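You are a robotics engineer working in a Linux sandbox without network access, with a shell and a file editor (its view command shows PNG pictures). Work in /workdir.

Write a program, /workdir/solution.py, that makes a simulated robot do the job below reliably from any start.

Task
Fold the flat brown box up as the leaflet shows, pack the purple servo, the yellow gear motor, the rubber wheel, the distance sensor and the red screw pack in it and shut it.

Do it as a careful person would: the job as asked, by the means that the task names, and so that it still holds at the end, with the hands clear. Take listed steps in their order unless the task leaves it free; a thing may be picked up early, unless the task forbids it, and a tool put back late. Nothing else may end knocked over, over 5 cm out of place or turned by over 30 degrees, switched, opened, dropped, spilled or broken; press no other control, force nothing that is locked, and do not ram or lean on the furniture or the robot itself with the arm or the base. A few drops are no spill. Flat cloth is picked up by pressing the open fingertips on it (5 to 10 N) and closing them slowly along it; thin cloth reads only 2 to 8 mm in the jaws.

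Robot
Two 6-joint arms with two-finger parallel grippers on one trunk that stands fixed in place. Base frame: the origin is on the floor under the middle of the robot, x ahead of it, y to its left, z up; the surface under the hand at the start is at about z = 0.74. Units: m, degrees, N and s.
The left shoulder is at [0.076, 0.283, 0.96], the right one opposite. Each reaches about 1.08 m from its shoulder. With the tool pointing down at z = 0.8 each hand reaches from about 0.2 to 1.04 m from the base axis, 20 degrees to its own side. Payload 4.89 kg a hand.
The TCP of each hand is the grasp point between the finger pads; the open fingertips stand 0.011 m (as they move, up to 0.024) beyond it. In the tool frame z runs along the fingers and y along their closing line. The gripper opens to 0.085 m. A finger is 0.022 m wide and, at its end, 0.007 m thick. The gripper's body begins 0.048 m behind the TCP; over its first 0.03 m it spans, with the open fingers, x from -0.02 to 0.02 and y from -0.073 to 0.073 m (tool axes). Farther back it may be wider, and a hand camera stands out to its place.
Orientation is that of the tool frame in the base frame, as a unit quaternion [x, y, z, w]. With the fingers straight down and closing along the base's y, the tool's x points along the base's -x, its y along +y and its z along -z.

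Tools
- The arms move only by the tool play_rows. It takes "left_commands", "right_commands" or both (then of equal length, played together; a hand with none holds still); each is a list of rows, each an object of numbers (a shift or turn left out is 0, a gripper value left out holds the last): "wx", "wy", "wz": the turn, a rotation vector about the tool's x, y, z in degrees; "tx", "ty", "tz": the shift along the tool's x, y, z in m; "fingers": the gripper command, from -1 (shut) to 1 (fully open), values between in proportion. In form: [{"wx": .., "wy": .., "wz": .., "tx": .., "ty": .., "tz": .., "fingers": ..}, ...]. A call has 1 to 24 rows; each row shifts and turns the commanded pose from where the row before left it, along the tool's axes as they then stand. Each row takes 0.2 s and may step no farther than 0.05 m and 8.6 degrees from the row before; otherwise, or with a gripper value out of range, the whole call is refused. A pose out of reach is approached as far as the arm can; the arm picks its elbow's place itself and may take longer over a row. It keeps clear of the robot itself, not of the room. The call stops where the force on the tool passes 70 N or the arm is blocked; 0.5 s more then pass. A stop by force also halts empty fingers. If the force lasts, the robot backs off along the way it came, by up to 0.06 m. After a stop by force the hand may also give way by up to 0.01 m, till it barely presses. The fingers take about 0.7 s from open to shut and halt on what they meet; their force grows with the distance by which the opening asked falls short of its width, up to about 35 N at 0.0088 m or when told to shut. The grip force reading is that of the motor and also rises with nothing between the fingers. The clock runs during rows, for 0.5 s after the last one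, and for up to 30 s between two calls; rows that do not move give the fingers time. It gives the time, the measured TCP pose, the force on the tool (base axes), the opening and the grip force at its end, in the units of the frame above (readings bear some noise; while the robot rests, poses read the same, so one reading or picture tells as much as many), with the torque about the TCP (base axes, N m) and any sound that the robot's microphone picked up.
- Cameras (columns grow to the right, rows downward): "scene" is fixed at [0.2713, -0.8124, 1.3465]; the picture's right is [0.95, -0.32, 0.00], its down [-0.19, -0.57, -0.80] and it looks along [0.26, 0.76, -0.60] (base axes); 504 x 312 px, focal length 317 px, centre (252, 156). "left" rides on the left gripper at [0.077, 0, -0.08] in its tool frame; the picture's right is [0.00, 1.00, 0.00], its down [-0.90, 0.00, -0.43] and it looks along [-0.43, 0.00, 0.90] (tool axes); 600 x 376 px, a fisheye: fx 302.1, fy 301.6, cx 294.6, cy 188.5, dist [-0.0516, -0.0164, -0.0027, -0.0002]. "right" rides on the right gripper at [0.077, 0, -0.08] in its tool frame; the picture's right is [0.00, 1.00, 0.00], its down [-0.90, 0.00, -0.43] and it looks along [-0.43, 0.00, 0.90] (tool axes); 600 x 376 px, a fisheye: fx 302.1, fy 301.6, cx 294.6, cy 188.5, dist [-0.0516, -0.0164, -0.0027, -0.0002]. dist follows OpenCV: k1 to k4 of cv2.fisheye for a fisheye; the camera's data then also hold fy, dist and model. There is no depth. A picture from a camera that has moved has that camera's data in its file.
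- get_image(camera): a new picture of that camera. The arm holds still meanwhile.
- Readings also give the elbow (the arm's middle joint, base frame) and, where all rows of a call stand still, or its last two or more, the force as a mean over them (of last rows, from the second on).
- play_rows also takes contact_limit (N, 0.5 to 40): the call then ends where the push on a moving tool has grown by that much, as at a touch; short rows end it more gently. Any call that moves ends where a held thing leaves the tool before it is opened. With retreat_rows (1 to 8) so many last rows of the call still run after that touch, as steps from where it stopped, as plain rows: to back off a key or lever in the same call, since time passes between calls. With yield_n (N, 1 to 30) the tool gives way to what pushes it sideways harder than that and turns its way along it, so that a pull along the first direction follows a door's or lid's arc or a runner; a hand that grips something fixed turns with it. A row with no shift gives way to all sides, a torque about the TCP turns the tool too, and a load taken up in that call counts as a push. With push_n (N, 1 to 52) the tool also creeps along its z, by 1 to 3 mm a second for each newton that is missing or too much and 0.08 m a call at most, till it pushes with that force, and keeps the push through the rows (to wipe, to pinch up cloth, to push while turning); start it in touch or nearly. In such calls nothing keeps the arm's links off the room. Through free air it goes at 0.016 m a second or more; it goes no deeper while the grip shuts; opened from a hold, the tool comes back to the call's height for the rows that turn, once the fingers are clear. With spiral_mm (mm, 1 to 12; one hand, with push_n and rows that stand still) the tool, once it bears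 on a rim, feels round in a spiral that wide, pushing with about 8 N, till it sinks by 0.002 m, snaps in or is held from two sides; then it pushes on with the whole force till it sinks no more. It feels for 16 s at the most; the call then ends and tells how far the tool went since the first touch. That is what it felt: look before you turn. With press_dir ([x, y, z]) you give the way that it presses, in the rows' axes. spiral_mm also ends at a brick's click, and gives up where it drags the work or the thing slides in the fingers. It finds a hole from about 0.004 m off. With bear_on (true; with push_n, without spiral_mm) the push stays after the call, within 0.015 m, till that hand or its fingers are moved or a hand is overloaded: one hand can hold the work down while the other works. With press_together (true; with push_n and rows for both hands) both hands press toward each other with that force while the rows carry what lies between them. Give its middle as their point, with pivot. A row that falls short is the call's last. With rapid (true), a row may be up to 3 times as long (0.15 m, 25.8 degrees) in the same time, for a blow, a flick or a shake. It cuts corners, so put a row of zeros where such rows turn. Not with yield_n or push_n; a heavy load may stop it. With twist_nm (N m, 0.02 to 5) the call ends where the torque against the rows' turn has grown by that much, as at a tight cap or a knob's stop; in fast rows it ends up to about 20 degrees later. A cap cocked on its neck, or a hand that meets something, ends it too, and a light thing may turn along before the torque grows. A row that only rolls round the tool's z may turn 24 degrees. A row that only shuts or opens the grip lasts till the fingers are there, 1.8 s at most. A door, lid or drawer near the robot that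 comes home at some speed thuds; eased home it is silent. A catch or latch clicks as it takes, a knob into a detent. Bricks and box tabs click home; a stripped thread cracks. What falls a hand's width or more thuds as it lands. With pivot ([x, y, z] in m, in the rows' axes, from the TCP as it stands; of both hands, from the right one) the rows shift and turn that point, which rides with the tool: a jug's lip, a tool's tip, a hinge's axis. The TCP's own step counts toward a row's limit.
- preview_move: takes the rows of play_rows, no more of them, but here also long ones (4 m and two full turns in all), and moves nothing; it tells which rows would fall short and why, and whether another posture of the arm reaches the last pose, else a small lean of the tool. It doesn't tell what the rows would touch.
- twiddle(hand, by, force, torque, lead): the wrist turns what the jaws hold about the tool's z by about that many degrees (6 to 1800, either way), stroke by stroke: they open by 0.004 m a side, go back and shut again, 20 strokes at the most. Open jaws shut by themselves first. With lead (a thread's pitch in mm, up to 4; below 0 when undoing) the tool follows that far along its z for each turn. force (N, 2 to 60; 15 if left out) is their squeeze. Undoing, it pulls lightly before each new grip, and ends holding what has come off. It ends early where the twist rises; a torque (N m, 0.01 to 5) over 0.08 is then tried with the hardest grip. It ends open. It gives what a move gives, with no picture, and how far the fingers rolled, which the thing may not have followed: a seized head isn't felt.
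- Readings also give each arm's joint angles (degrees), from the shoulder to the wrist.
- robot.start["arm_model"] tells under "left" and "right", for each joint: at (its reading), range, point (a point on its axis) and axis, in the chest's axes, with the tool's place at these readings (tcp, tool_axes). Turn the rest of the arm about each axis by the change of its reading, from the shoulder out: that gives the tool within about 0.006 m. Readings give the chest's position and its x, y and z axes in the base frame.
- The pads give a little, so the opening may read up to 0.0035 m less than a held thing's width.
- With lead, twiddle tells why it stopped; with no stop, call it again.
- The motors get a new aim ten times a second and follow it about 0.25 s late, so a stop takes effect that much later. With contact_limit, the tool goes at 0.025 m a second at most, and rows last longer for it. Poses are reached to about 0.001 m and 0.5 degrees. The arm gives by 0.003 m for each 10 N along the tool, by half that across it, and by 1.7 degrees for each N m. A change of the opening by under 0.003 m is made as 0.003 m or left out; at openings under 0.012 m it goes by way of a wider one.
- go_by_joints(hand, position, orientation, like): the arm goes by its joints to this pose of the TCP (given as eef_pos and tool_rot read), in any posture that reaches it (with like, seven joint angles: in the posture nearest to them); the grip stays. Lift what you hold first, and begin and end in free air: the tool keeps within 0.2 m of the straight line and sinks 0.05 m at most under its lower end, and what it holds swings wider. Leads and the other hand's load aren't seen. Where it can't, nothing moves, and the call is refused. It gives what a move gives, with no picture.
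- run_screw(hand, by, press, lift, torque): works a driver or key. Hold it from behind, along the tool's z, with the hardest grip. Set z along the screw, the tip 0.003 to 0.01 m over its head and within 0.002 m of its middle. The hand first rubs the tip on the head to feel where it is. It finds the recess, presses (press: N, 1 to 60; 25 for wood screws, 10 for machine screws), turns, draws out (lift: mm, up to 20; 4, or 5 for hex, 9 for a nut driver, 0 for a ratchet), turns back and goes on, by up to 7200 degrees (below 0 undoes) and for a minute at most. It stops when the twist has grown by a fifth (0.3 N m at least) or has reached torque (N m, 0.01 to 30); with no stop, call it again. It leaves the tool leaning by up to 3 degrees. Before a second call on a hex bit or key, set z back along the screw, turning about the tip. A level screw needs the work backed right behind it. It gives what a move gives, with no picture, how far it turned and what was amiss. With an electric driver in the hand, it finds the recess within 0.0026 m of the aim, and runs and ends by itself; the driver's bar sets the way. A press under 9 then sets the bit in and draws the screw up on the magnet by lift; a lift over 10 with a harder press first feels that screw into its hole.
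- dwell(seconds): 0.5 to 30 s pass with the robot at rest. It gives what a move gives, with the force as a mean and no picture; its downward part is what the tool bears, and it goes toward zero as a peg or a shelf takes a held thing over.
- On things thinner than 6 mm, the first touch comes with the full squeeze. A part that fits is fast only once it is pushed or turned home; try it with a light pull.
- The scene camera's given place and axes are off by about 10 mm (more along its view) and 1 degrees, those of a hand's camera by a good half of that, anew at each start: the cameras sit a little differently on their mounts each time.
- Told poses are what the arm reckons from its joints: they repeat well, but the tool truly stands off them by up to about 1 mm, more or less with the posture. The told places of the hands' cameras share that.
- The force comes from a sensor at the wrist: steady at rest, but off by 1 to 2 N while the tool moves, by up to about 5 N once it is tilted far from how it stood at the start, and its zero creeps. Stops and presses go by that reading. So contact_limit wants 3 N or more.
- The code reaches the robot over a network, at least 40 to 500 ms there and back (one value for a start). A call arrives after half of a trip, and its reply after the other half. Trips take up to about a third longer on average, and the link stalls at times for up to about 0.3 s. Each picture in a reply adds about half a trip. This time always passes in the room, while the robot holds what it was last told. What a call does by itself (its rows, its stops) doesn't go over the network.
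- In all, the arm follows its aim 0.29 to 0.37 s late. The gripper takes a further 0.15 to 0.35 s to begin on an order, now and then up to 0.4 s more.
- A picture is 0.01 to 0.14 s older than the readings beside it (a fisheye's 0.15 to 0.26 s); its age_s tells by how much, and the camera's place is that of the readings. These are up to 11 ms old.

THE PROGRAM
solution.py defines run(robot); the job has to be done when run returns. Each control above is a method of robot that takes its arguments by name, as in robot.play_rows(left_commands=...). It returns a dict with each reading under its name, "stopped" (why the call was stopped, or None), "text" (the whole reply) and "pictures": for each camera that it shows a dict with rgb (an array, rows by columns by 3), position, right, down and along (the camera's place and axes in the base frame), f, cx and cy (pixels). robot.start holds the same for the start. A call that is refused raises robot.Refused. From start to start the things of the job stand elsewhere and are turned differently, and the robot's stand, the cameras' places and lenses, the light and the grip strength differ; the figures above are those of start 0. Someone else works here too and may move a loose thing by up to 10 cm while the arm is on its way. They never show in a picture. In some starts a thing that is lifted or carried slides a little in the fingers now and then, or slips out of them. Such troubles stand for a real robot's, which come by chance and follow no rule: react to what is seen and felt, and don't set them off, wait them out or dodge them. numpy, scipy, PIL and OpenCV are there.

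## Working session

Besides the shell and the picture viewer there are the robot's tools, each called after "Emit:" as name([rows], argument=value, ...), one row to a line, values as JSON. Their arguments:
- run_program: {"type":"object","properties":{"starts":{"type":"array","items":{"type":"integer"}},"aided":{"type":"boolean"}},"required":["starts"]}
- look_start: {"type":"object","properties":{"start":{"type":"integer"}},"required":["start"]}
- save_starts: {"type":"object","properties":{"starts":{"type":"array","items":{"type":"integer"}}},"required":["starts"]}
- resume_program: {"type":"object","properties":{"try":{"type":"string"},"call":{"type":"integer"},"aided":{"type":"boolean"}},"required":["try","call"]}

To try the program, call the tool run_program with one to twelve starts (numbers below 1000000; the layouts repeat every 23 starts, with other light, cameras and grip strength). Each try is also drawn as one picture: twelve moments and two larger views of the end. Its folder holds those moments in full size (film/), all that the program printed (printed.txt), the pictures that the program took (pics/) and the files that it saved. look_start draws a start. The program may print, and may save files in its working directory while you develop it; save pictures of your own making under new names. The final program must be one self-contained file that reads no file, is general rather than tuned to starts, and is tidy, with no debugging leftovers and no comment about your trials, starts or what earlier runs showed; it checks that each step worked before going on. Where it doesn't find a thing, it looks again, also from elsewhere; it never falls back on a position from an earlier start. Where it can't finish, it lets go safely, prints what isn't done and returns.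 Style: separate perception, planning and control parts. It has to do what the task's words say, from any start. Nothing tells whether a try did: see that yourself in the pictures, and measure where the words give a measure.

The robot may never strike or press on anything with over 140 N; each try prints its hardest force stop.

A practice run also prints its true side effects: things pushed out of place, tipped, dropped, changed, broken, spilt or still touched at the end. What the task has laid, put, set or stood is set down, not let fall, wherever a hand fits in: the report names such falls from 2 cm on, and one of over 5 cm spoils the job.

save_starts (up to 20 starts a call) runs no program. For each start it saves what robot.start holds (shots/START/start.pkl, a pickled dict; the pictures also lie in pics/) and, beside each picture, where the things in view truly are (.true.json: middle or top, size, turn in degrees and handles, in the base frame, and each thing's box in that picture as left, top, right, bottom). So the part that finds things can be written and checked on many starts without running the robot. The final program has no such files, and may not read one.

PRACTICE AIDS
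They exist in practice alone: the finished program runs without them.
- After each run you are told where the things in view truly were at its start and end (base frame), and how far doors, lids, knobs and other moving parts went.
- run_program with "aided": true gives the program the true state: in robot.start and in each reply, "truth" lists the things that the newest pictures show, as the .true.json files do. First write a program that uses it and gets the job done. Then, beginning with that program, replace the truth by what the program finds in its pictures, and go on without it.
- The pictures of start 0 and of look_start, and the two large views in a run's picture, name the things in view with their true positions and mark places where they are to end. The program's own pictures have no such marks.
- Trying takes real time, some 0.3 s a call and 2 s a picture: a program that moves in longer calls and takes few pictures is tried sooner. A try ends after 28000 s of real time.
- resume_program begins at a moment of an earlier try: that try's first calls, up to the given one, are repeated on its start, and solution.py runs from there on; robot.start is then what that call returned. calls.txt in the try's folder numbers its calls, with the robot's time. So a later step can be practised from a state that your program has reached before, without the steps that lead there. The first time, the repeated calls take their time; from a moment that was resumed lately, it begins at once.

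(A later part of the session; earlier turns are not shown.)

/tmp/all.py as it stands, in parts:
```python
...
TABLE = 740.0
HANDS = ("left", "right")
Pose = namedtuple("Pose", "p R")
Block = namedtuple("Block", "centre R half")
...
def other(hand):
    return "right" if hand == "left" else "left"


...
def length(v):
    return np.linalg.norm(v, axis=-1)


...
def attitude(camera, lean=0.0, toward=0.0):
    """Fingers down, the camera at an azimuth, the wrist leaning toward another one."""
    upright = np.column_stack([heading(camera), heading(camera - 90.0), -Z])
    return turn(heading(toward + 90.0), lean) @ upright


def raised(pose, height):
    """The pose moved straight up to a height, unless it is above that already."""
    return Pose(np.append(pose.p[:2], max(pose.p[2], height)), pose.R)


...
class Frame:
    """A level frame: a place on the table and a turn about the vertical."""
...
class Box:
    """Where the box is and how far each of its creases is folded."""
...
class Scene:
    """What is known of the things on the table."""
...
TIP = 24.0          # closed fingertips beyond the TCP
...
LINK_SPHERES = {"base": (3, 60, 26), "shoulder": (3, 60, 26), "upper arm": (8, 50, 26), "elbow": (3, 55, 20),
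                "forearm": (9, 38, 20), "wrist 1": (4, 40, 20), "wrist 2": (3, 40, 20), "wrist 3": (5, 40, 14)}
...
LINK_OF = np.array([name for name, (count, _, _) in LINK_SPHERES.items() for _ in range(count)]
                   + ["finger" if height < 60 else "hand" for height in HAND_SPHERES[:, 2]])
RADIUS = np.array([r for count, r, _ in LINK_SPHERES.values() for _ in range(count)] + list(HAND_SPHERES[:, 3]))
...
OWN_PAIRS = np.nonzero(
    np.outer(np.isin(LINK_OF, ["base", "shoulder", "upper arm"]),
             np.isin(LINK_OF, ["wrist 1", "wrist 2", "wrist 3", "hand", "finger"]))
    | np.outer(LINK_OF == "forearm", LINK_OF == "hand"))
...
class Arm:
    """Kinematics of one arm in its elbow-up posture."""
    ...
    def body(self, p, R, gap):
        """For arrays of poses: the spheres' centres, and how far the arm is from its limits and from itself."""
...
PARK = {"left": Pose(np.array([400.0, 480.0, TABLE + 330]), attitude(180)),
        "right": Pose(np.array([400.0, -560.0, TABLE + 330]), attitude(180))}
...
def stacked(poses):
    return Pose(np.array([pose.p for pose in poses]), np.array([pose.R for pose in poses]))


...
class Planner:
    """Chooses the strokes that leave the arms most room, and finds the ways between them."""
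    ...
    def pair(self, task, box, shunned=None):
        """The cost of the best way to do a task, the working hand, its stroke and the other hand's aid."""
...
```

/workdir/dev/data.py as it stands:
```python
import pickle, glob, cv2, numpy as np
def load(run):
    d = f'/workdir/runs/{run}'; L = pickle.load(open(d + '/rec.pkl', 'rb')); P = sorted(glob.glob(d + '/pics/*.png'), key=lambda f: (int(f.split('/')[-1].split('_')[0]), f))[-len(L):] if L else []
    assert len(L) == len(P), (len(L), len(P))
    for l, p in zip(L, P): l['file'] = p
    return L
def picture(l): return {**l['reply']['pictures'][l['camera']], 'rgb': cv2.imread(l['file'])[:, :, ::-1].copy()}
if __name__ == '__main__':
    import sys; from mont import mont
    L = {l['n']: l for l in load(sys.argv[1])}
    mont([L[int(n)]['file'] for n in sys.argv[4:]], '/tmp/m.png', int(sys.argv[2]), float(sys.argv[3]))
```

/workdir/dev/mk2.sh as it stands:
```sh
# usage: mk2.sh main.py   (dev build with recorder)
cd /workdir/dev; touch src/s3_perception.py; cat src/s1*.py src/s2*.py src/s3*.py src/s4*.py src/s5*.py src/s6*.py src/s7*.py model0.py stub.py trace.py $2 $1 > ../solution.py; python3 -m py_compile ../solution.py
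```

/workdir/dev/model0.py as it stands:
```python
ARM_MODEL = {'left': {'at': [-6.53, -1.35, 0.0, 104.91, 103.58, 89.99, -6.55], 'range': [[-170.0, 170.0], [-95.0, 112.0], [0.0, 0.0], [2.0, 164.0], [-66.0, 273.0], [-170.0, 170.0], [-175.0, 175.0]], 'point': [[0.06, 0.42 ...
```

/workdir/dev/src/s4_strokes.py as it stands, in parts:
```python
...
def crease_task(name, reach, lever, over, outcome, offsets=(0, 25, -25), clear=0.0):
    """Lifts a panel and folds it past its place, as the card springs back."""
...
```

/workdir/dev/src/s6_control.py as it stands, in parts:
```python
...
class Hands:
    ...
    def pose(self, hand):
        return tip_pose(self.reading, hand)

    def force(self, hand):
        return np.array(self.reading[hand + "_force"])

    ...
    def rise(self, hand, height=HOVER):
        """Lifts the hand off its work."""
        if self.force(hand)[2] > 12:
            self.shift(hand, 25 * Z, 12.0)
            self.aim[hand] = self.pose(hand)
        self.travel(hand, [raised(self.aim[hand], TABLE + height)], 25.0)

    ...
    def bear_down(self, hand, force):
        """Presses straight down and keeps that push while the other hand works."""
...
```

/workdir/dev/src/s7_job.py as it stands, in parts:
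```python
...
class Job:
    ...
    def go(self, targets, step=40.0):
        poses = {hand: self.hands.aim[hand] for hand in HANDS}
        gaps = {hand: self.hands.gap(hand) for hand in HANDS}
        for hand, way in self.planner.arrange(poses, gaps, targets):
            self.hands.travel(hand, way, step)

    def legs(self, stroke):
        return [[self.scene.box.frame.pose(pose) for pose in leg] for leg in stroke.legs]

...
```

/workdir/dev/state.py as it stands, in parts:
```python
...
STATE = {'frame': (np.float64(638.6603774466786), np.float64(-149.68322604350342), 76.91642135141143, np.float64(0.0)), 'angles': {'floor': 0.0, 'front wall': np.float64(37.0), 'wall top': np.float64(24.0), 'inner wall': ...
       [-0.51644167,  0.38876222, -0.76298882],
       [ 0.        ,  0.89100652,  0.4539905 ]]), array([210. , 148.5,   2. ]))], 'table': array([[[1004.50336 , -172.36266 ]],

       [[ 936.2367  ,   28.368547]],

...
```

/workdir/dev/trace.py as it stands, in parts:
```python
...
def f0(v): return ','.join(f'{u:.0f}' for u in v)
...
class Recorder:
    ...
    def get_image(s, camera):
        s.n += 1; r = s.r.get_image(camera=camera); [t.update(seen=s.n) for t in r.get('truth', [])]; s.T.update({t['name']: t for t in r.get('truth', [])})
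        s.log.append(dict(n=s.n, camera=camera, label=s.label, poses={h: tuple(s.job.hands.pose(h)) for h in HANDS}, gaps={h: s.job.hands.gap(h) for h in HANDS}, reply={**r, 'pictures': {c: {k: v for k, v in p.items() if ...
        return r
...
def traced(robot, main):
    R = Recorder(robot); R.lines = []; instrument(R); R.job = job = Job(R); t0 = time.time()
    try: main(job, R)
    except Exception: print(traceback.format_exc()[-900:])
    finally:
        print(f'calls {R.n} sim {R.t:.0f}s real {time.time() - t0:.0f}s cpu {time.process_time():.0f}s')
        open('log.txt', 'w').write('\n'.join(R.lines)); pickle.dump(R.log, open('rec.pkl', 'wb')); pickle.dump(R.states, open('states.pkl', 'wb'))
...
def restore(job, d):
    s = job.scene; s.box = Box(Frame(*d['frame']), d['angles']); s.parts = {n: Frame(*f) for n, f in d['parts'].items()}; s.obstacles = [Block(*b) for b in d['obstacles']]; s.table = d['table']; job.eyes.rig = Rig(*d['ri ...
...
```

```bash
cd /workdir/dev; echo; ./lg 062_start146 178 280 66 | grep -v "^ *[0-9]* [lr] [0-9]*r .*,[123][0-9][0-9]\.[0-9] F"; grep plan ../runs/062_start146/log.txt | sed -n 7,11p; grep "^#" ../runs/062_start146/log.txt | grep -v moved | head -14
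```

```text
  178 l 7r -0.7,193.2,50.1 F -2,5,2 g0.0 
  179 l 12r -0.6,104.7,41.5 F 0,1,3 g0.0 
  180 l 12r -0.7,195.3,60.3 F -2,-0,0 g0.0 
  182 r 4r -0.7,-25.9,15.0 F -2,1,-1 g0.0 
#186 box moved 2 e1.9,-1.3,0.3
#186 359s fw=0/0 wt=53/11 e1.9,-1.3,0.3
#191 box moved 0 e1.8,-1.2,0.3
  192 r 4r -0.1,0.0,61.8 F -1,1,-1 g0.0 
  193 r 7r 0.0,-0.2,14.1 F -1,1,-1 g0.0 
  194 r 10rP 0.0,0.1,7.1 F -4,-2,46 g0.0 
  195 r 3rP 0.0,0.1,7.2 F -0,-0,45 g0.0 
  196 l 4r -1.1,201.6,62.2 F -1,-1,0 g0.0 
  197 l 8r -0.5,200.9,7.1 F -1,-0,1 g0.0 
  198 l 7r -1.1,159.6,2.5 F -1,1,1 g0.0 
  199 l 9r -0.8,159.6,0.0 F -3,2,5 g0.0 
  200 l 8r -0.2,156.7,0.9 F -4,30,10 g0.0 
  201 l 7r -0.4,136.4,37.5 F -0,5,2 g0.0 
  202 l 13r -0.7,98.4,42.0 F 1,3,1 g0.0 
  203 l 12r -0.5,154.5,47.4 F -1,-1,0 g0.0 
  205 r 4r -1.7,-0.9,15.2 F -2,1,-1 g0.0 
#209 box moved 2 e0.8,-0.8,0.3
#209 401s fw=45/47 e0.8,-0.8,0.3
#215 box moved 1 e0.7,-1.2,0.4
  216 r 4r -0.6,-49.8,62.1 F -1,0,0 g0.0 
  217 r 7r 0.0,-49.7,13.8 F -1,1,0 g0.0 
  218 r 10rP 0.1,-49.5,7.0 F -7,-0,44 g0.0 
  219 r 3rP 0.2,-49.5,7.0 F -1,-0,46 g0.0 
  220 l 3r -1.0,114.5,75.5 F 1,-1,0 g84.8 
  221 l 3r -1.2,114.9,64.2 F 2,-1,1 g84.8 
  222 l 6r -0.7,89.6,58.1 F 2,-1,-0 g84.8 
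  223 l 5r -0.7,70.5,66.3 F 1,1,0 g85.3 
  224 l 4r -0.5,54.5,68.6 F -1,3,1 g85.3 
  225 l 4r -0.8,67.2,60.5 F 1,1,0 g58.9 
  226 l 4r -0.2,65.8,54.2 F -1,-0,3 g53.7 
  227 l 4r 0.0,66.3,50.7 F 0,1,5 g48.9 
  228 l 4r 0.4,65.2,48.7 F -3,-1,20 g47.3 
  229 l 4r -0.1,67.0,46.1 F -1,-1,17 g45.9 
  230 l 2r -0.1,66.4,44.5 F 0,-1,13 g45.6 
  231 l 3r -1.5,67.0,27.8 F 0,0,3 g44.0 
  232 l 5r -2.2,68.6,8.6 F -3,5,4 g53.7 
  233 l 4r -2.3,76.4,9.3 F -1,0,-3 g53.2 
  234 l 4r -2.5,82.7,10.5 F -4,-1,-1 g52.1 
  235 l 1r -2.5,82.9,10.6 F 2,0,-2 g52.1 
  236 l 7r -2.1,92.2,11.0 F 0,-7,-0 g50.8 
  237 l 5r -2.3,83.3,11.6 F -1,2,3 g52.9 
  238 l 1r -2.4,83.0,10.9 F -1,2,2 g53.2 
#238 TROUBLE the inner wall did not go home
  239 l 1r -2.0,82.6,10.4 F -1,-0,-0 g68.0 
  240 l 24r -0.1,114.7,97.4 F 1,-1,-0 g68.0 
#251 box moved 1 e2.1,-0.3,-0.2
#257 box moved 1 e1.3,-0.9,0.0
  258 r 4r 0.0,-50.1,61.7 F -1,0,0 g0.0 
  259 r 7r 0.5,-50.3,13.2 F -1,1,0 g0.0 
  260 r 10rP 0.5,-50.4,6.9 F -6,-1,45 g0.0 
  261 r 3rP 0.5,-50.3,6.9 F -1,-1,43 g0.0 
  262 l 3r 0.0,114.1,74.1 F 1,-2,0 g84.8 
  263 l 3r 0.0,113.5,63.5 F 1,-1,0 g84.8 
  264 l 6r 0.4,88.8,57.2 F 1,-1,0 g84.8 
  265 l 5r 0.5,69.7,65.2 F 0,-0,0 g85.3 
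  266 l 4r 0.9,53.4,66.9 F 1,2,-0 g85.3 
  267 l 4r 0.6,66.8,59.8 F 1,1,0 g58.3 
  268 l 4r 0.6,65.7,53.6 F 1,2,1 g51.3 
  269 l 4r 0.7,65.2,49.1 F -1,0,4 g48.3 
  270 l 4r 0.8,65.0,47.4 F -5,-0,17 g46.4 
  271 l 4r 0.5,67.2,43.8 F 3,-3,10 g45.9 
  272 l 3r -0.9,67.2,31.3 F 1,-0,9 g45.1 
  273 l 5r -1.3,67.3,15.3 F -2,-2,14 g48.3 
  274 l 4r -2.3,68.1,6.9 F -1,-0,-0 g44.0 stopped in row 4 (left h
  275 l 4r -1.9,74.1,6.3 F -4,-7,-2 g32.7 
  276 l 4r -1.6,82.8,7.3 F -5,-0,1 g14.9 
  277 l 1r -1.1,85.1,7.7 F -4,6,-1 g9.2 
  278 l 1r -1.6,84.9,8.3 F -1,-2,1 g30.5 
  280 r 4r -1.8,-50.3,17.3 F -1,0,-0 g0.0 
 plan wt l at 0,214,7 z0.0,0.0,-1.0 aid 0,-25 z0.3,0.3,-0.9
 plan fw l at 0,202,7 z0.0,0.0,-1.0 aid 0,0 z0.3,0.3,-0.9
 plan fw l at -0,114,63 z-0.0,-0.8,-0.6 aid 0,-50 z0.0,0.4,-0.9
 plan fw l at -0,114,63 z-0.0,-0.8,-0.6 aid 0,-50 z0.0,0.4,-0.9
 plan fbe r at 79,-123,13 z0.2,0.2,-1.0 aid 0,30 z-0.0,-0.4,-0.9
#34 61s @441,-163,-23 e1.9,-0.3,0.0 leaf 2,4,0 ser -0,-1,-3 mot -5,1,-2 whe 2,0,0 sen 0,2,0 pac 3,-1,-2
#58 111s ns=83/83 e1.7,-0.3,0.1
#73 slip
#87 171s fs=80/81 e1.2,-0.6,-0.4
#106 206s ffe=75/75 e1.5,-0.9,-0.2
#125 240s nfe=73/73 e1.3,-0.6,0.1
#144 280s fbe=58/57 e0.7,-0.0,0.1
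#163 319s nbe=53/54 e1.1,-0.4,-0.0
#186 359s fw=0/0 wt=53/11 e1.9,-1.3,0.3
#209 401s fw=45/47 e0.8,-0.8,0.3
#238 TROUBLE the inner wall did not go home
#284 564s fw=90/51 e1.8,-0.5,0.2
#304 605s BAD fbe=60/85 e1.9,-0.4,-0.2
#323 643s BAD fbe=67/91 e1.5,-0.8,-0.1
```

View /workdir/runs/062_start149/film.png

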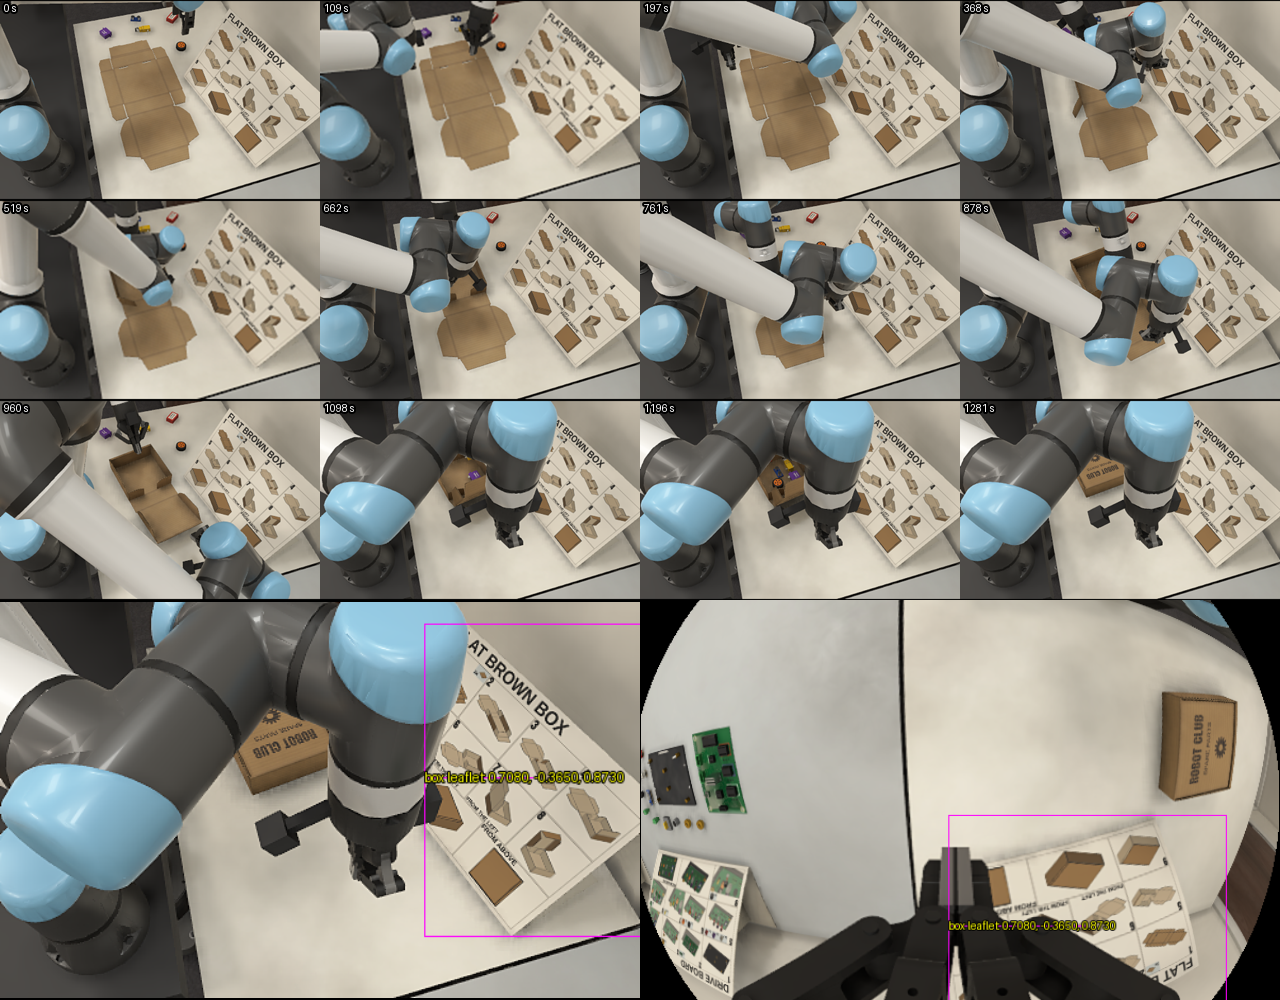

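```bash
cd /workdir/dev && grep -A12 "def skim" src_v7/s6_control.py; for d in ../runs/056_* ../runs/062_*; do echo $d $(awk '/plan/{p=$2" "$3" "$5" "$6} /slip/{print p";"}' $d/log.txt); done; ./lg 062_start146 168 180 66; ./lg 062_start165 92 104 200 | cut -c1-150;  grep plan ../runs/062_start165/log.txt | sed -n 3,5p
```

```text
    def skim(self, hand):
        """Feels for the table and stays just over it; a fingertip that is pressed on it would judder along."""
        before = self.force(hand)[2]
        self.nudge(hand, (TABLE - 1.5 - self.aim[hand].p[2]) * Z, 0.5)
        level = self.pose(hand).p[2] if self.force(hand)[2] - before > 1.5 else TABLE
        self.nudge(hand, (level + 0.5 - self.aim[hand].p[2]) * Z, 2.0)

    def lever(self, hand, arc):
        """Presses against a free edge and carries it along an arc; tells whether it still bears on it."""
        inward = unit((arc[-1].p - arc[0].p) * (X + Y))
        before = self.force(hand)
        self.nudge(hand, (arc[0].p - self.aim[hand].p) * (X + Y), 2.0)
        missing = np.clip(PRELOAD - GIVE * (before - self.force(hand)) @ inward, -3, 4)
../runs/056_start139 wt l -12,214,7 z0.0,0.0,-1.0;
../runs/056_start140 wt l 0,214,7 z0.0,0.0,-1.0; fw l 144,-205,9 z0.0,-0.3,-0.9; fw l 144,-205,9 z0.0,-0.3,-0.9; fw l 144,-205,9 z0.0,-0.3,-0.9;
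../runs/056_start141 wt l 0,214,7 z0.0,0.0,-1.0; fw r 144,-225,9 z-0.0,0.3,-0.9; nw l -144,-225,9 z-0.0,-0.3,-0.9;
../runs/056_start142 fs r 158,0,7 z0.0,0.0,-1.0; wt l 0,214,7 z0.0,0.0,-1.0;
../runs/056_start143 wt l 0,214,7 z0.0,0.0,-1.0; wt l 0,214,7 z0.0,0.0,-1.0; wt l 0,214,7 z0.0,0.0,-1.0; fw l 144,-225,9 z0.0,-0.3,-0.9; fw l 144,-225,9 z0.0,-0.3,-0.9; fw l 144,-225,9 z0.0,-0.3,-0.9; nw l -144,-225,9 z-0.0,-0.3,-0.9;
../runs/056_start156 wt l 0,214,7 z0.0,0.0,-1.0;
../runs/062_start144
../runs/062_start145 fs r 158,0,9 z-0.0,0.3,-0.9;
../runs/062_start146 fs r 158,0,9 z-0.0,0.3,-0.9;
../runs/062_start147 fw r 144,-185,7 z0.0,0.0,-1.0; fw r 144,-185,7 z0.0,0.0,-1.0; fw r 144,-185,7 z0.0,0.0,-1.0; fw r 144,-185,7 z0.0,0.0,-1.0; fw r 144,-185,7 z0.0,0.0,-1.0;
../runs/062_start148
../runs/062_start149
../runs/062_start165
../runs/062_start179
#168 box moved 1 e1.6,-0.6,-0.1
  169 r 4r -0.4,-25.5,61.8 F -1,1,-0 g0.0 
  170 r 7r 0.0,-24.8,13.7 F -2,1,-0 g0.0 
  171 r 10rP 0.3,-24.7,7.1 F -4,-1,44 g0.0 
  172 r 3rP 0.2,-24.7,7.2 F -2,4,46 g0.0 
  173 l 4r -1.3,214.5,62.5 F 0,0,0 g0.0 
  174 l 8r -0.5,214.5,7.1 F -1,-1,0 g0.0 
  175 l 2r -0.4,214.2,2.5 F -1,-0,0 g0.0 
  176 l 9r -0.5,214.3,0.1 F -2,-2,4 g0.0 
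  177 l 8r -0.5,208.6,0.3 F -4,18,6 g0.0 
  178 l 7r -0.7,193.2,50.1 F -2,5,2 g0.0 
  179 l 12r -0.6,104.7,41.5 F 0,1,3 g0.0 
  180 l 12r -0.7,195.3,60.3 F -2,-0,0 g0.0 
  92 l 20r 147.5,95.1,131.1 F -0,-2,0 g0.0 
  93 r 16r 1.1,-50.5,130.7 F -1,-1,0 g0.0 
#96 box moved 1 e-0.9,-0.9,-0.0
  97 r 4r 0.4,-50.0,62.0 F -1,-1,-0 g0.0 
  98 r 7r 0.4,-49.6,13.6 F -0,-1,0 g0.0 
  99 r 10rP 0.9,-49.6,6.9 F -10,-4,45 g0.0 
  100 r 4rP 0.8,-49.6,7.1 F 2,-0,45 g0.0 
  101 l 4r 146.5,93.7,61.4 F 1,-2,1 g0.0 
  102 l 8r 146.9,94.2,12.9 F 0,-2,2 g0.0 
  103 l 22r 63.2,77.4,21.4 F 16,38,15 g0.0 
#103 TROUBLE the left hand is blocked
  104 l 24r 146.4,91.1,93.9 F 0,-2,1 g0.0 
 plan ffe l at 147,94,13 z0.3,-0.1,-1.0 aid 0,-50 z0.3,0.3,-0.9
 plan ffe l at 84,123,13 z0.0,-0.3,-1.0 aid 0,-25 z0.0,0.4,-0.9
 plan nfe l at -148,89,13 z-0.2,-0.2,-1.0 aid 0,0 z0.0,0.4,-0.9
```

```bash
cd /workdir/dev; ./lg 062_start149 478 512 66 | grep -v "^ *[0-9]* [lr] [0-9]*r .*,[123][0-9][0-9]\.[0-9] F"
```

```text
  478 l 4r -2.7,1.2,12.3 F -1,-1,-1 g0.0 
#482 box moved 5 e-0.9,3.1,0.3
#482 998s bw=33/-0 l=32/29 e-0.9,3.1,0.3
#487 see purple servo -2.4,-0.3,-1.5
  488 l 4r -30.3,274.8,62.1 F -1,0,0 g61.9 
  489 l 8r -30.6,275.1,7.2 F -1,1,-0 g61.9 
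  490 l 1r -30.3,274.7,7.3 F -0,0,-0 g0.0 
#490 TROUBLE the purple servo is not in the jaws
#500 box moved 4 e0.5,-0.1,0.3
#504 see purple servo -2.7,-0.1,0.0
  505 l 4r -98.7,209.5,61.7 F -1,0,-0 g61.9 
  506 l 8r -98.7,209.1,7.1 F -1,0,0 g61.9 
  507 l 1r -98.6,209.1,7.3 F -1,1,0 g36.0 
  508 l 4r -98.9,209.6,79.5 F -0,1,-1 g36.0 
  509 l 24r 30.6,-27.4,79.5 F -1,1,-1 g36.0 
  510 l 3r 41.7,-46.2,79.5 F -1,1,-0 g36.0 
```

```bash
cd /workdir/dev && cat st.py; sed -n 1,25p off.py; cat > t20.py <<'EOF'
import pickle, glob, sys
exec(''.join(open(f).read() for f in sorted(glob.glob('src/s*.py'))) + open('model0.py').read())
np.set_printoptions(suppress=True, linewidth=200, precision=1)
def load(run, call):
    d = pickle.load(open(glob.glob(f'../runs/{run}*/states.pkl')[0], 'rb'))[call]
    s = Scene(); s.box = Box(Frame(*d['frame']), d['angles']); s.parts = {n: Frame(*f) for n, f in d['parts'].items()}; s.obstacles = [Block(*b) for b in d['obstacles']]; s.table = d['table']
    arms = {hand: Arm(ARM_MODEL[hand], np.array([0, 0, 960.]), side) for hand, side in zip(HANDS, (1, -1))}
    return s, arms, Planner(arms, s)
if __name__ == '__main__':
    s, arms, P = load('062_start148', 34)
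    task = crease_task('far side', 53.5, 42, 172, (76, 82), (0, 25, -25, 55, -55))
    cost, hand, st, aid = P.pair(task, s.box); print(cost, hand, aid.legs, aid.cost)
    for dz in (0, -7, -20):
        p, R = s.box.frame.pose(aid.legs[0][0]); c, room = arms[other(hand)].body(p + dz * Z, R, 0)
        i, j = OWN_PAIRS; d = length(c[i] - c[j]) - RADIUS[i] - RADIUS[j]; k = np.argsort(d)[:4]
        print(dz, room, [(LINK_OF[i[m]], LINK_OF[j[m]], round(d[m])) for m in k])
    for n in list(LINK_SPHERES) + ['hand']: print(n, c[LINK_OF == n][[0, -1]].round().tolist())
    c2 = arms[hand].body(*s.box.frame.pose(raised(st.legs[0][0], 130)), 0)[0]
    D = length(c[:, None] - c2) - RADIUS[:, None] - RADIUS; a, b = np.unravel_index(D.argmin(), D.shape); print(D.min(), LINK_OF[a], LINK_OF[b])
EOF
OMP_NUM_THREADS=1 python3 t20.py; ls ../runs/062_start148; sed -n 44,46p ../runs/062_start148/calls.txt | cut -c1-200
```

```text
import sys, pickle, numpy as np
# usage: st.py RUN CALL  -> state.py
np.set_printoptions(threshold=10**6, precision=8)
S = pickle.load(open(f'/workdir/runs/{sys.argv[1]}/states.pkl', 'rb')); n = max(k for k in S if k <= int(sys.argv[2])); print('state', n, sorted(S))
open('state.py', 'w').write('from numpy import array, float32\nSTATE = ' + repr(S[n]) + '\n')
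import glob, pickle, time, sys
_src = ''.join(open(f).read() for f in sorted(glob.glob('/workdir/dev/src/s*.py'))) + open('/workdir/dev/model0.py').read() + open('/workdir/dev/stub.py').read()
open('/tmp/all.py', 'w').write(_src); exec(compile(_src, '/tmp/all.py', 'exec'))
import data
np.set_printoptions(suppress=True, linewidth=200, precision=2)
ARMS = {h: Arm(ARM_MODEL[h], np.array([0, 0, 960.]), s) for h, s in zip(HANDS, (1, -1))}
CAM_R = np.array([[0, 1, 0], [-0.9027, 0, -0.4303], [-0.4303, 0, 0.9027]]).T
def tool_of(pic):
    R = np.column_stack([pic[k] for k in ('right', 'down', 'along')]) @ CAM_R.T
    return Pose(pic['position'] * 1000 - R @ [77, 0, -80 - TIP], R)
def poses_at(L, k):
    if 'poses' in L[k]: return {h: Pose(*p) for h, p in L[k]['poses'].items()}, L[k]['gaps']
    P = dict(PARK); n = L[k]['n']
    for l in L[max(k - 2, 0):k + 3]:
        if abs(l['n'] - n) <= 2 and l['camera'] != 'scene': P[l['camera']] = tool_of(l['reply']['pictures'][l['camera']])
    return P, dict.fromkeys(HANDS, 0.)
def view_of(L, k, rig=TOLD_RIG):
    P, G = poses_at(L, k); c = L[k]['camera']
    C = [ARMS[h].body(*P[h], G[h])[0] for h in HANDS]; keep = np.concatenate([np.r_[np.zeros(len(RADIUS) - len(HAND_SPHERES), bool), HAND_SPHERES[:, 2] < 100] | (h != c) for h in HANDS])
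    return View(data.picture(L[k]), c, rig, np.concatenate(C)[keep], np.tile(RADIUS, 2)[keep] + np.where(np.repeat(HANDS, len(RADIUS)) == c, 2, 10)[keep])
def truth_at(L, k0, k1):
    T = {}
    for l in L[k0:k1]: T.update({t['name']: t for t in l['reply']['truth']})
    return T
def err(F, G): return np.array([*G.local(F.origin)[:2], wrap(F.angle - G.angle)])
0.2500000000000002 left [[Pose(p=array([-50.,   0.,  14.]), R=array([[-0.9,  0. ,  0.4],
       [ 0. ,  1. , -0. ],
       [-0.4, -0. , -0.9]]))]] 0.25
0 57.686077189559796 [(np.str_('upper arm'), np.str_('wrist 2'), 118), (np.str_('upper arm'), np.str_('wrist 2'), 122), (np.str_('upper arm'), np.str_('wrist 2'), 125), (np.str_('shoulder'), np.str_('wrist 2'), 129)]
-7 57.6119818780835 [(np.str_('upper arm'), np.str_('wrist 2'), 118), (np.str_('upper arm'), np.str_('wrist 2'), 122), (np.str_('upper arm'), np.str_('wrist 2'), 125), (np.str_('shoulder'), np.str_('wrist 2'), 129)]
-20 57.799010758139275 [(np.str_('upper arm'), np.str_('wrist 2'), 119), (np.str_('upper arm'), np.str_('wrist 2'), 123), (np.str_('upper arm'), np.str_('wrist 2'), 126), (np.str_('shoulder'), np.str_('wrist 2'), 129)]
base [[60.0, -420.0, 860.0], [60.0, -420.0, 980.0]]
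shoulder [[30.0, -397.0, 960.0], [-64.0, -323.0, 960.0]]
upper arm [[-34.0, -316.0, 1005.0], [60.0, -197.0, 1300.0]]
elbow [[159.0, -250.0, 1338.0], [65.0, -176.0, 1338.0]]
forearm [[178.0, -259.0, 1299.0], [199.0, -232.0, 979.0]]
wrist 1 [[220.0, -245.0, 948.0], [130.0, -174.0, 948.0]]
wrist 2 [[95.0, -158.0, 945.0], [142.0, -98.0, 967.0]]
wrist 3 [[152.0, -75.0, 993.0], [209.0, -76.0, 871.0]]
hand [[229.0, -76.0, 827.0], [243.0, -104.0, 798.0]]
192.8973707086777 hand hand
calls.txt
film
film.png
log.txt
pics
printed.txt
rec.pkl
solution.py
states.pkl
44 86.2 s play_rows
45 87.0 s play_rows
46 88.2 s play_rows
```

```bash
cd /workdir/dev && cat data.py | head -30; grep -B8 -m3 "slip" ../runs/056_start143/log.txt | tail -0; awk '/plan fw l at 144/{f=1} f{print substr($0,1,60); n++} n>36{exit}' ../runs/056_start143/log.txt | tail -32
```

```text
import pickle, glob, cv2, numpy as np
def load(run):
    d = f'/workdir/runs/{run}'; L = pickle.load(open(d + '/rec.pkl', 'rb')); P = sorted(glob.glob(d + '/pics/*.png'), key=lambda f: (int(f.split('/')[-1].split('_')[0]), f))[-len(L):] if L else []
    assert len(L) == len(P), (len(L), len(P))
    for l, p in zip(L, P): l['file'] = p
    return L
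def picture(l): return {**l['reply']['pictures'][l['camera']], 'rgb': cv2.imread(l['file'])[:, :, ::-1].copy()}
if __name__ == '__main__':
    import sys; from mont import mont
    L = {l['n']: l for l in load(sys.argv[1])}
    mont([L[int(n)]['file'] for n in sys.argv[4:]], '/tmp/m.png', int(sys.argv[2]), float(sys.argv[3]))
  368 l 4r 144.5,-224.8,62.8 F -1,0,1 g0.0 
  369 l 8r 144.4,-225.3,10.1 F -1,0,0 g0.0 
  370 l 2r 143.7,-225.3,5.3 F -1,0,1 g0.0 
  371 l 14r 144.7,-224.6,1.7 F -1,-0,3 g0.0 
  372 l 3r 144.2,-224.7,3.2 F -1,0,0 g0.0 
  373 l 8r 137.5,-224.4,4.5 F 14,-2,0 g0.0 
  374 l 6r 121.4,-224.3,31.3 F -1,0,0 g0.0 
#374 slip
  375 l 3r 144.3,-224.1,31.4 F -1,0,0 g0.0 
  376 l 5r 144.4,-225.8,5.1 F -1,0,1 g0.0 
  377 l 14r 144.4,-225.1,1.6 F -3,-1,6 g0.0 
  378 l 3r 144.6,-224.8,3.0 F -1,0,0 g0.0 
  379 l 8r 137.4,-223.9,3.7 F 13,-2,0 g0.0 
  380 l 7r 120.8,-224.1,31.0 F -1,0,0 g0.0 
#380 slip
  381 l 3r 144.9,-224.3,30.7 F -2,0,1 g0.0 
  382 l 5r 143.6,-225.4,5.0 F -1,-0,1 g0.0 
  383 l 14r 143.6,-224.7,1.8 F -1,-0,5 g0.0 
  384 l 3r 142.9,-224.6,3.1 F -1,1,0 g0.0 
  385 l 8r 137.4,-224.3,4.5 F 16,-2,0 g0.0 
  386 l 7r 121.1,-224.5,31.1 F -1,0,0 g0.0 
#386 slip
  387 l 3r 143.9,-224.3,31.2 F -2,0,0 g0.0 
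  388 l 5r 144.1,-224.9,4.5 F -1,0,0 g0.0 
  389 l 14r 144.0,-224.7,1.6 F -1,-0,5 g0.0 
  390 l 3r 143.4,-224.4,2.0 F -1,0,1 g0.0 
  391 l 8r 137.4,-224.3,3.8 F 14,-3,0 g0.0 
  392 l 6r 125.1,-223.9,32.9 F 7,-0,2 g0.0 
  393 l 13r 61.1,-224.4,10.3 F -1,1,5 g0.0 
  394 l 12r 109.7,-223.8,42.3 F -2,0,0 g0.0 
  395 l 5r 110.4,-224.7,129.9 F -2,-0,0 g0.0 
  396 r 4r -52.7,-227.7,18.7 F 1,2,-1 g0.0 
```

```bash
cd /workdir/dev && export OMP_NUM_THREADS=1 && python3 st.py 062_start148 34 && cat > m_x.py <<'EOF'
def main(job, R):
    restore(job, STATE); H = job.hands; r = R.r; h = 'right'
    print('chest', r.start['chest position'], r.start['right_joint angles'], r.start['right_elbow'])
    def pv(tag, p, Rm):
        a = H.pose(h); b = Pose(p, Rm); A, B = (q.p - TIP * q.R[:, 2] for q in (a, b))
        tw = np.degrees(Rotation.from_matrix(a.R.T @ b.R).as_rotvec()); d = a.R.T @ (B - A) / 1000
        t = r.preview_move(right_commands=[dict(tx=d[0], ty=d[1], tz=d[2], wx=tw[0], wy=tw[1], wz=tw[2])])['text']
        c, room = job.planner.arms[h].body(p, Rm, 0)
        print(tag, f0([room]), 'w2', f0(c[LINK_OF == 'wrist 2'][0]), [l[:200] for l in t.split('\n') if 'short' in l or 'reach' in l][:1])
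    p, Rm = H.pose(h)
    for d in ((0, 0, 0), (0, 0, -10), (0, 0, -30), (-20, 0, 0), (-50, 0, 0), (0, 30, 0), (0, -30, 0), (20, 0, -20)): pv(d, p + d, Rm)
    H.bear_down(h, 45); print(H.reading['right_joint angles'], H.force(h))
    R.get_image(camera='scene'); R.get_image(camera='left')
def run(robot): traced(robot, main)
EOF
sh mk2.sh m_x.py state.py
```

```text
state 34 [34, 104]
```

Emit:
resume_program(try="062_start148", call=42)

```text
start 148: the program ran to its end; ended at 88 s after 12 calls; force stops 0; side effects: spares is still touched; picture: runs/063_start148/film.png
truly, at the start (base frame, m): flat brown box middle [0.322, -0.077, 0.741], turned 179.0 degrees; purple servo middle [0.274, 0.184, 0.75], turned 111.0 degrees; flat brown box inside top [0.322, -0.078, 0.743], turned 179.0 degrees; yellow gear motor middle [0.432, 0.153, 0.749], turned 166.0 degrees; rubber wheel middle [0.536, 0.118, 0.749], turned -12.0 degrees; distance sensor middle [0.527, 0.188, 0.749], turned 56.0 degrees; red screw pack middle [0.612, 0.099, 0.749], turned 82.0 degrees; box leaflet middle [0.699, -0.22, 0.873], turned -74.0 degrees; flat brown box left side middle [0.436, -0.078, 0.741], turned to -0.0 degrees (shut 90.0, open 0.0); flat brown box left back ear middle [0.434, -0.19, 0.741], turned to 0.0 degrees (shut 90.0, open 0.0); door lever middle [0.922, 0.461, 1.021], turned to -0.0 degrees (shut 0.0, open 40.0); flat brown box left front ear middle [0.436, 0.035, 0.741], turned to -0.0 degrees (shut 90.0, open 0.0); flat brown box left lid wing middle [0.423, -0.302, 0.741], turned to 0.0 degrees (shut 90.0, open 0.0); flat brown box back wall middle [0.321, -0.19, 0.741], turned to -0.0 degrees (shut 90.0, open 0.0); flat brown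 box front wall middle [0.323, 0.037, 0.741], turned to -0.0 degrees (shut 90.0, open 0.0); flat brown box lid middle [0.32, -0.298, 0.741], turned to 0.0 degrees (shut 90.0, open 0.0)
truly, at the end (base frame, m): flat brown box middle [0.322, -0.077, 0.741], turned 179.0 degrees; purple servo middle [0.274, 0.184, 0.75], turned 111.0 degrees; flat brown box inside top [0.322, -0.078, 0.743], turned 179.0 degrees; yellow gear motor middle [0.432, 0.153, 0.749], turned 166.0 degrees; rubber wheel middle [0.536, 0.118, 0.749], turned -12.0 degrees; distance sensor middle [0.527, 0.188, 0.749], turned 56.0 degrees; red screw pack middle [0.612, 0.099, 0.749], turned 82.0 degrees; flat brown box right side middle [0.209, -0.076, 0.741], turned to 0.1 degrees (shut 90.0, open 0.0); flat brown box right back ear middle [0.208, -0.188, 0.741], turned to 0.1 degrees (shut 90.0, open 0.0); flat brown box right front ear middle [0.211, 0.037, 0.742], turned to 0.0 degrees (shut 90.0, open 0.0); flat brown box back wall middle [0.321, -0.19, 0.741], turned to 0.1 degrees (shut 90.0, open 0.0); flat brown box front wall middle [0.324, 0.037, 0.742], turned to 0.0 degrees (shut 90.0, open 0.0); flat brown box left side middle [0.436, -0.078, 0.742], turned to 0.0 degrees (shut 90.0, open 0.0); flat brown box wall top middle [0.324, 0.066, 0.742], turned to -0.0 degrees (shut 90.0, open 0.0); flat brown box inner wall middle [0.324, 0.096, 0.742], turned to -0.0 degrees (shut 90.0, open 0.0); flat brown box left front ear middle [0.437, 0.035, 0.742], turned to -0.0 degrees (shut 90.0, open 0.0)
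truly, parts that move: flat brown box left side turns from 90 (shut) to 0 (open) degrees: -0 at the start, -0 to -0 on the way, 0 at the end; flat brown box left back ear turns from 90 (shut) to 0 (open) degrees: 0 at the start, 0 to 0 on the way, 0 at the end; door lever turns from 0 (shut) to 40 (open) degrees: -0 at the start, -0 to -0 on the way, -0 at the end; flat brown box left front ear turns from 90 (shut) to 0 (open) degrees: -0 at the start, -0 to -0 on the way, -0 at the end; flat brown box left lid wing turns from 90 (shut) to 0 (open) degrees: 0 at the start, 0 to 0 on the way, 0 at the end; flat brown box back wall turns from 90 (shut) to 0 (open) degrees: -0 at the start, -0 to 0.1 on the way, 0.1 at the end; flat brown box front wall turns from 90 (shut) to 0 (open) degrees: -0 at the start, -0 to -0 on the way, 0 at the end; flat brown box lid turns from 90 (shut) to 0 (open) degrees: 0 at the start, 0 to 0 on the way, 0 at the end
chest [-0.0001, 0.0, 0.9601] [51.7, 22.5, 0.0, 146.7, 185.0, 109.3, 49.6] [0.1552, -0.2881, 1.3531]
(0, 0, 0) 57 w2 95,-160,965 ['every row is in reach']
(0, 0, -10) 57 w2 95,-160,955 ['every row is in reach']
(0, 0, -30) 58 w2 95,-160,935 ["right hand would fall short: row 1 (row 1: the arm would meet the robot's body; short by 0.017 m and 0.0 degrees; no clear posture reaches the last pose from here; it does with the tool turned by [-10"]
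(-20, 0, 0) 53 w2 79,-163,966 ['every row is in reach']
(-50, 0, 0) 50 w2 55,-168,969 ['every row is in reach']
(0, 30, 0) 75 w2 99,-133,967 ['every row is in reach']
(0, -30, 0) 39 w2 90,-185,963 ['every row is in reach']
(20, 0, -20) 61 w2 112,-156,943 ["right hand would fall short: row 1 (row 1: the arm would meet the robot's body; short by 0.006 m and 0.0 degrees; no clear posture reaches the last pose from here; it does with the tool turned by [-10"]
[51.9, 24.4, 0.0, 146.8, 187.2, 109.7, 49.8] [-2.5 -5.4 28.6]
calls 4 sim 88s real 5s cpu 0s
```

```bash
cd /workdir/dev && export OMP_NUM_THREADS=1 && cat > m_x.py <<'EOF'
import re
def main(job, R):
    restore(job, STATE); H = job.hands; r = R.r; h = 'right'; rng = np.random.default_rng(0); out = []
    H.rise(h); job.go({'left': PARK['left'], 'right': Pose(np.array([330., -60, TABLE + 200]), attitude(180))})
    def rows(a, b):
        A, B = (q.p - TIP * q.R[:, 2] for q in (a, b))
        tw = np.degrees(Rotation.from_matrix(a.R.T @ b.R).as_rotvec()); d = a.R.T @ (B - A) / 1000
        return dict(tx=d[0], ty=d[1], tz=d[2], wx=tw[0], wy=tw[1], wz=tw[2])
    while len(out) < 260:
        Rm = attitude(180 + rng.choice([0, 0, 60, -60]), rng.uniform(15, 55), rng.uniform(90, 270)); p = np.array([rng.uniform(180, 420), rng.uniform(-300, 200), TABLE + 190])
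        hi, lo = Pose(p, Rm), Pose(p - 200 * Z, Rm); arm = job.planner.arms[h]
        c, room = arm.body(*stacked([hi, lo]), 0)
        if room.min() < 10 or c[1, 26:, 0].min() > 200: continue
        t = r.preview_move(right_commands=[rows(H.pose(h), hi), rows(hi, lo)])['text']
        out.append((tuple(hi), [l for l in t.split('\n') if 'short' in l or 'reach' in l][0]))
    pickle.dump((out, R.start['arm_model']), open('probe.pkl', 'wb'))
def run(robot): traced(robot, main)
EOF
sh mk2.sh m_x.py state.py; python3 data.py 063_start148 2 1.2 3 4
```

```text
(no output)
```

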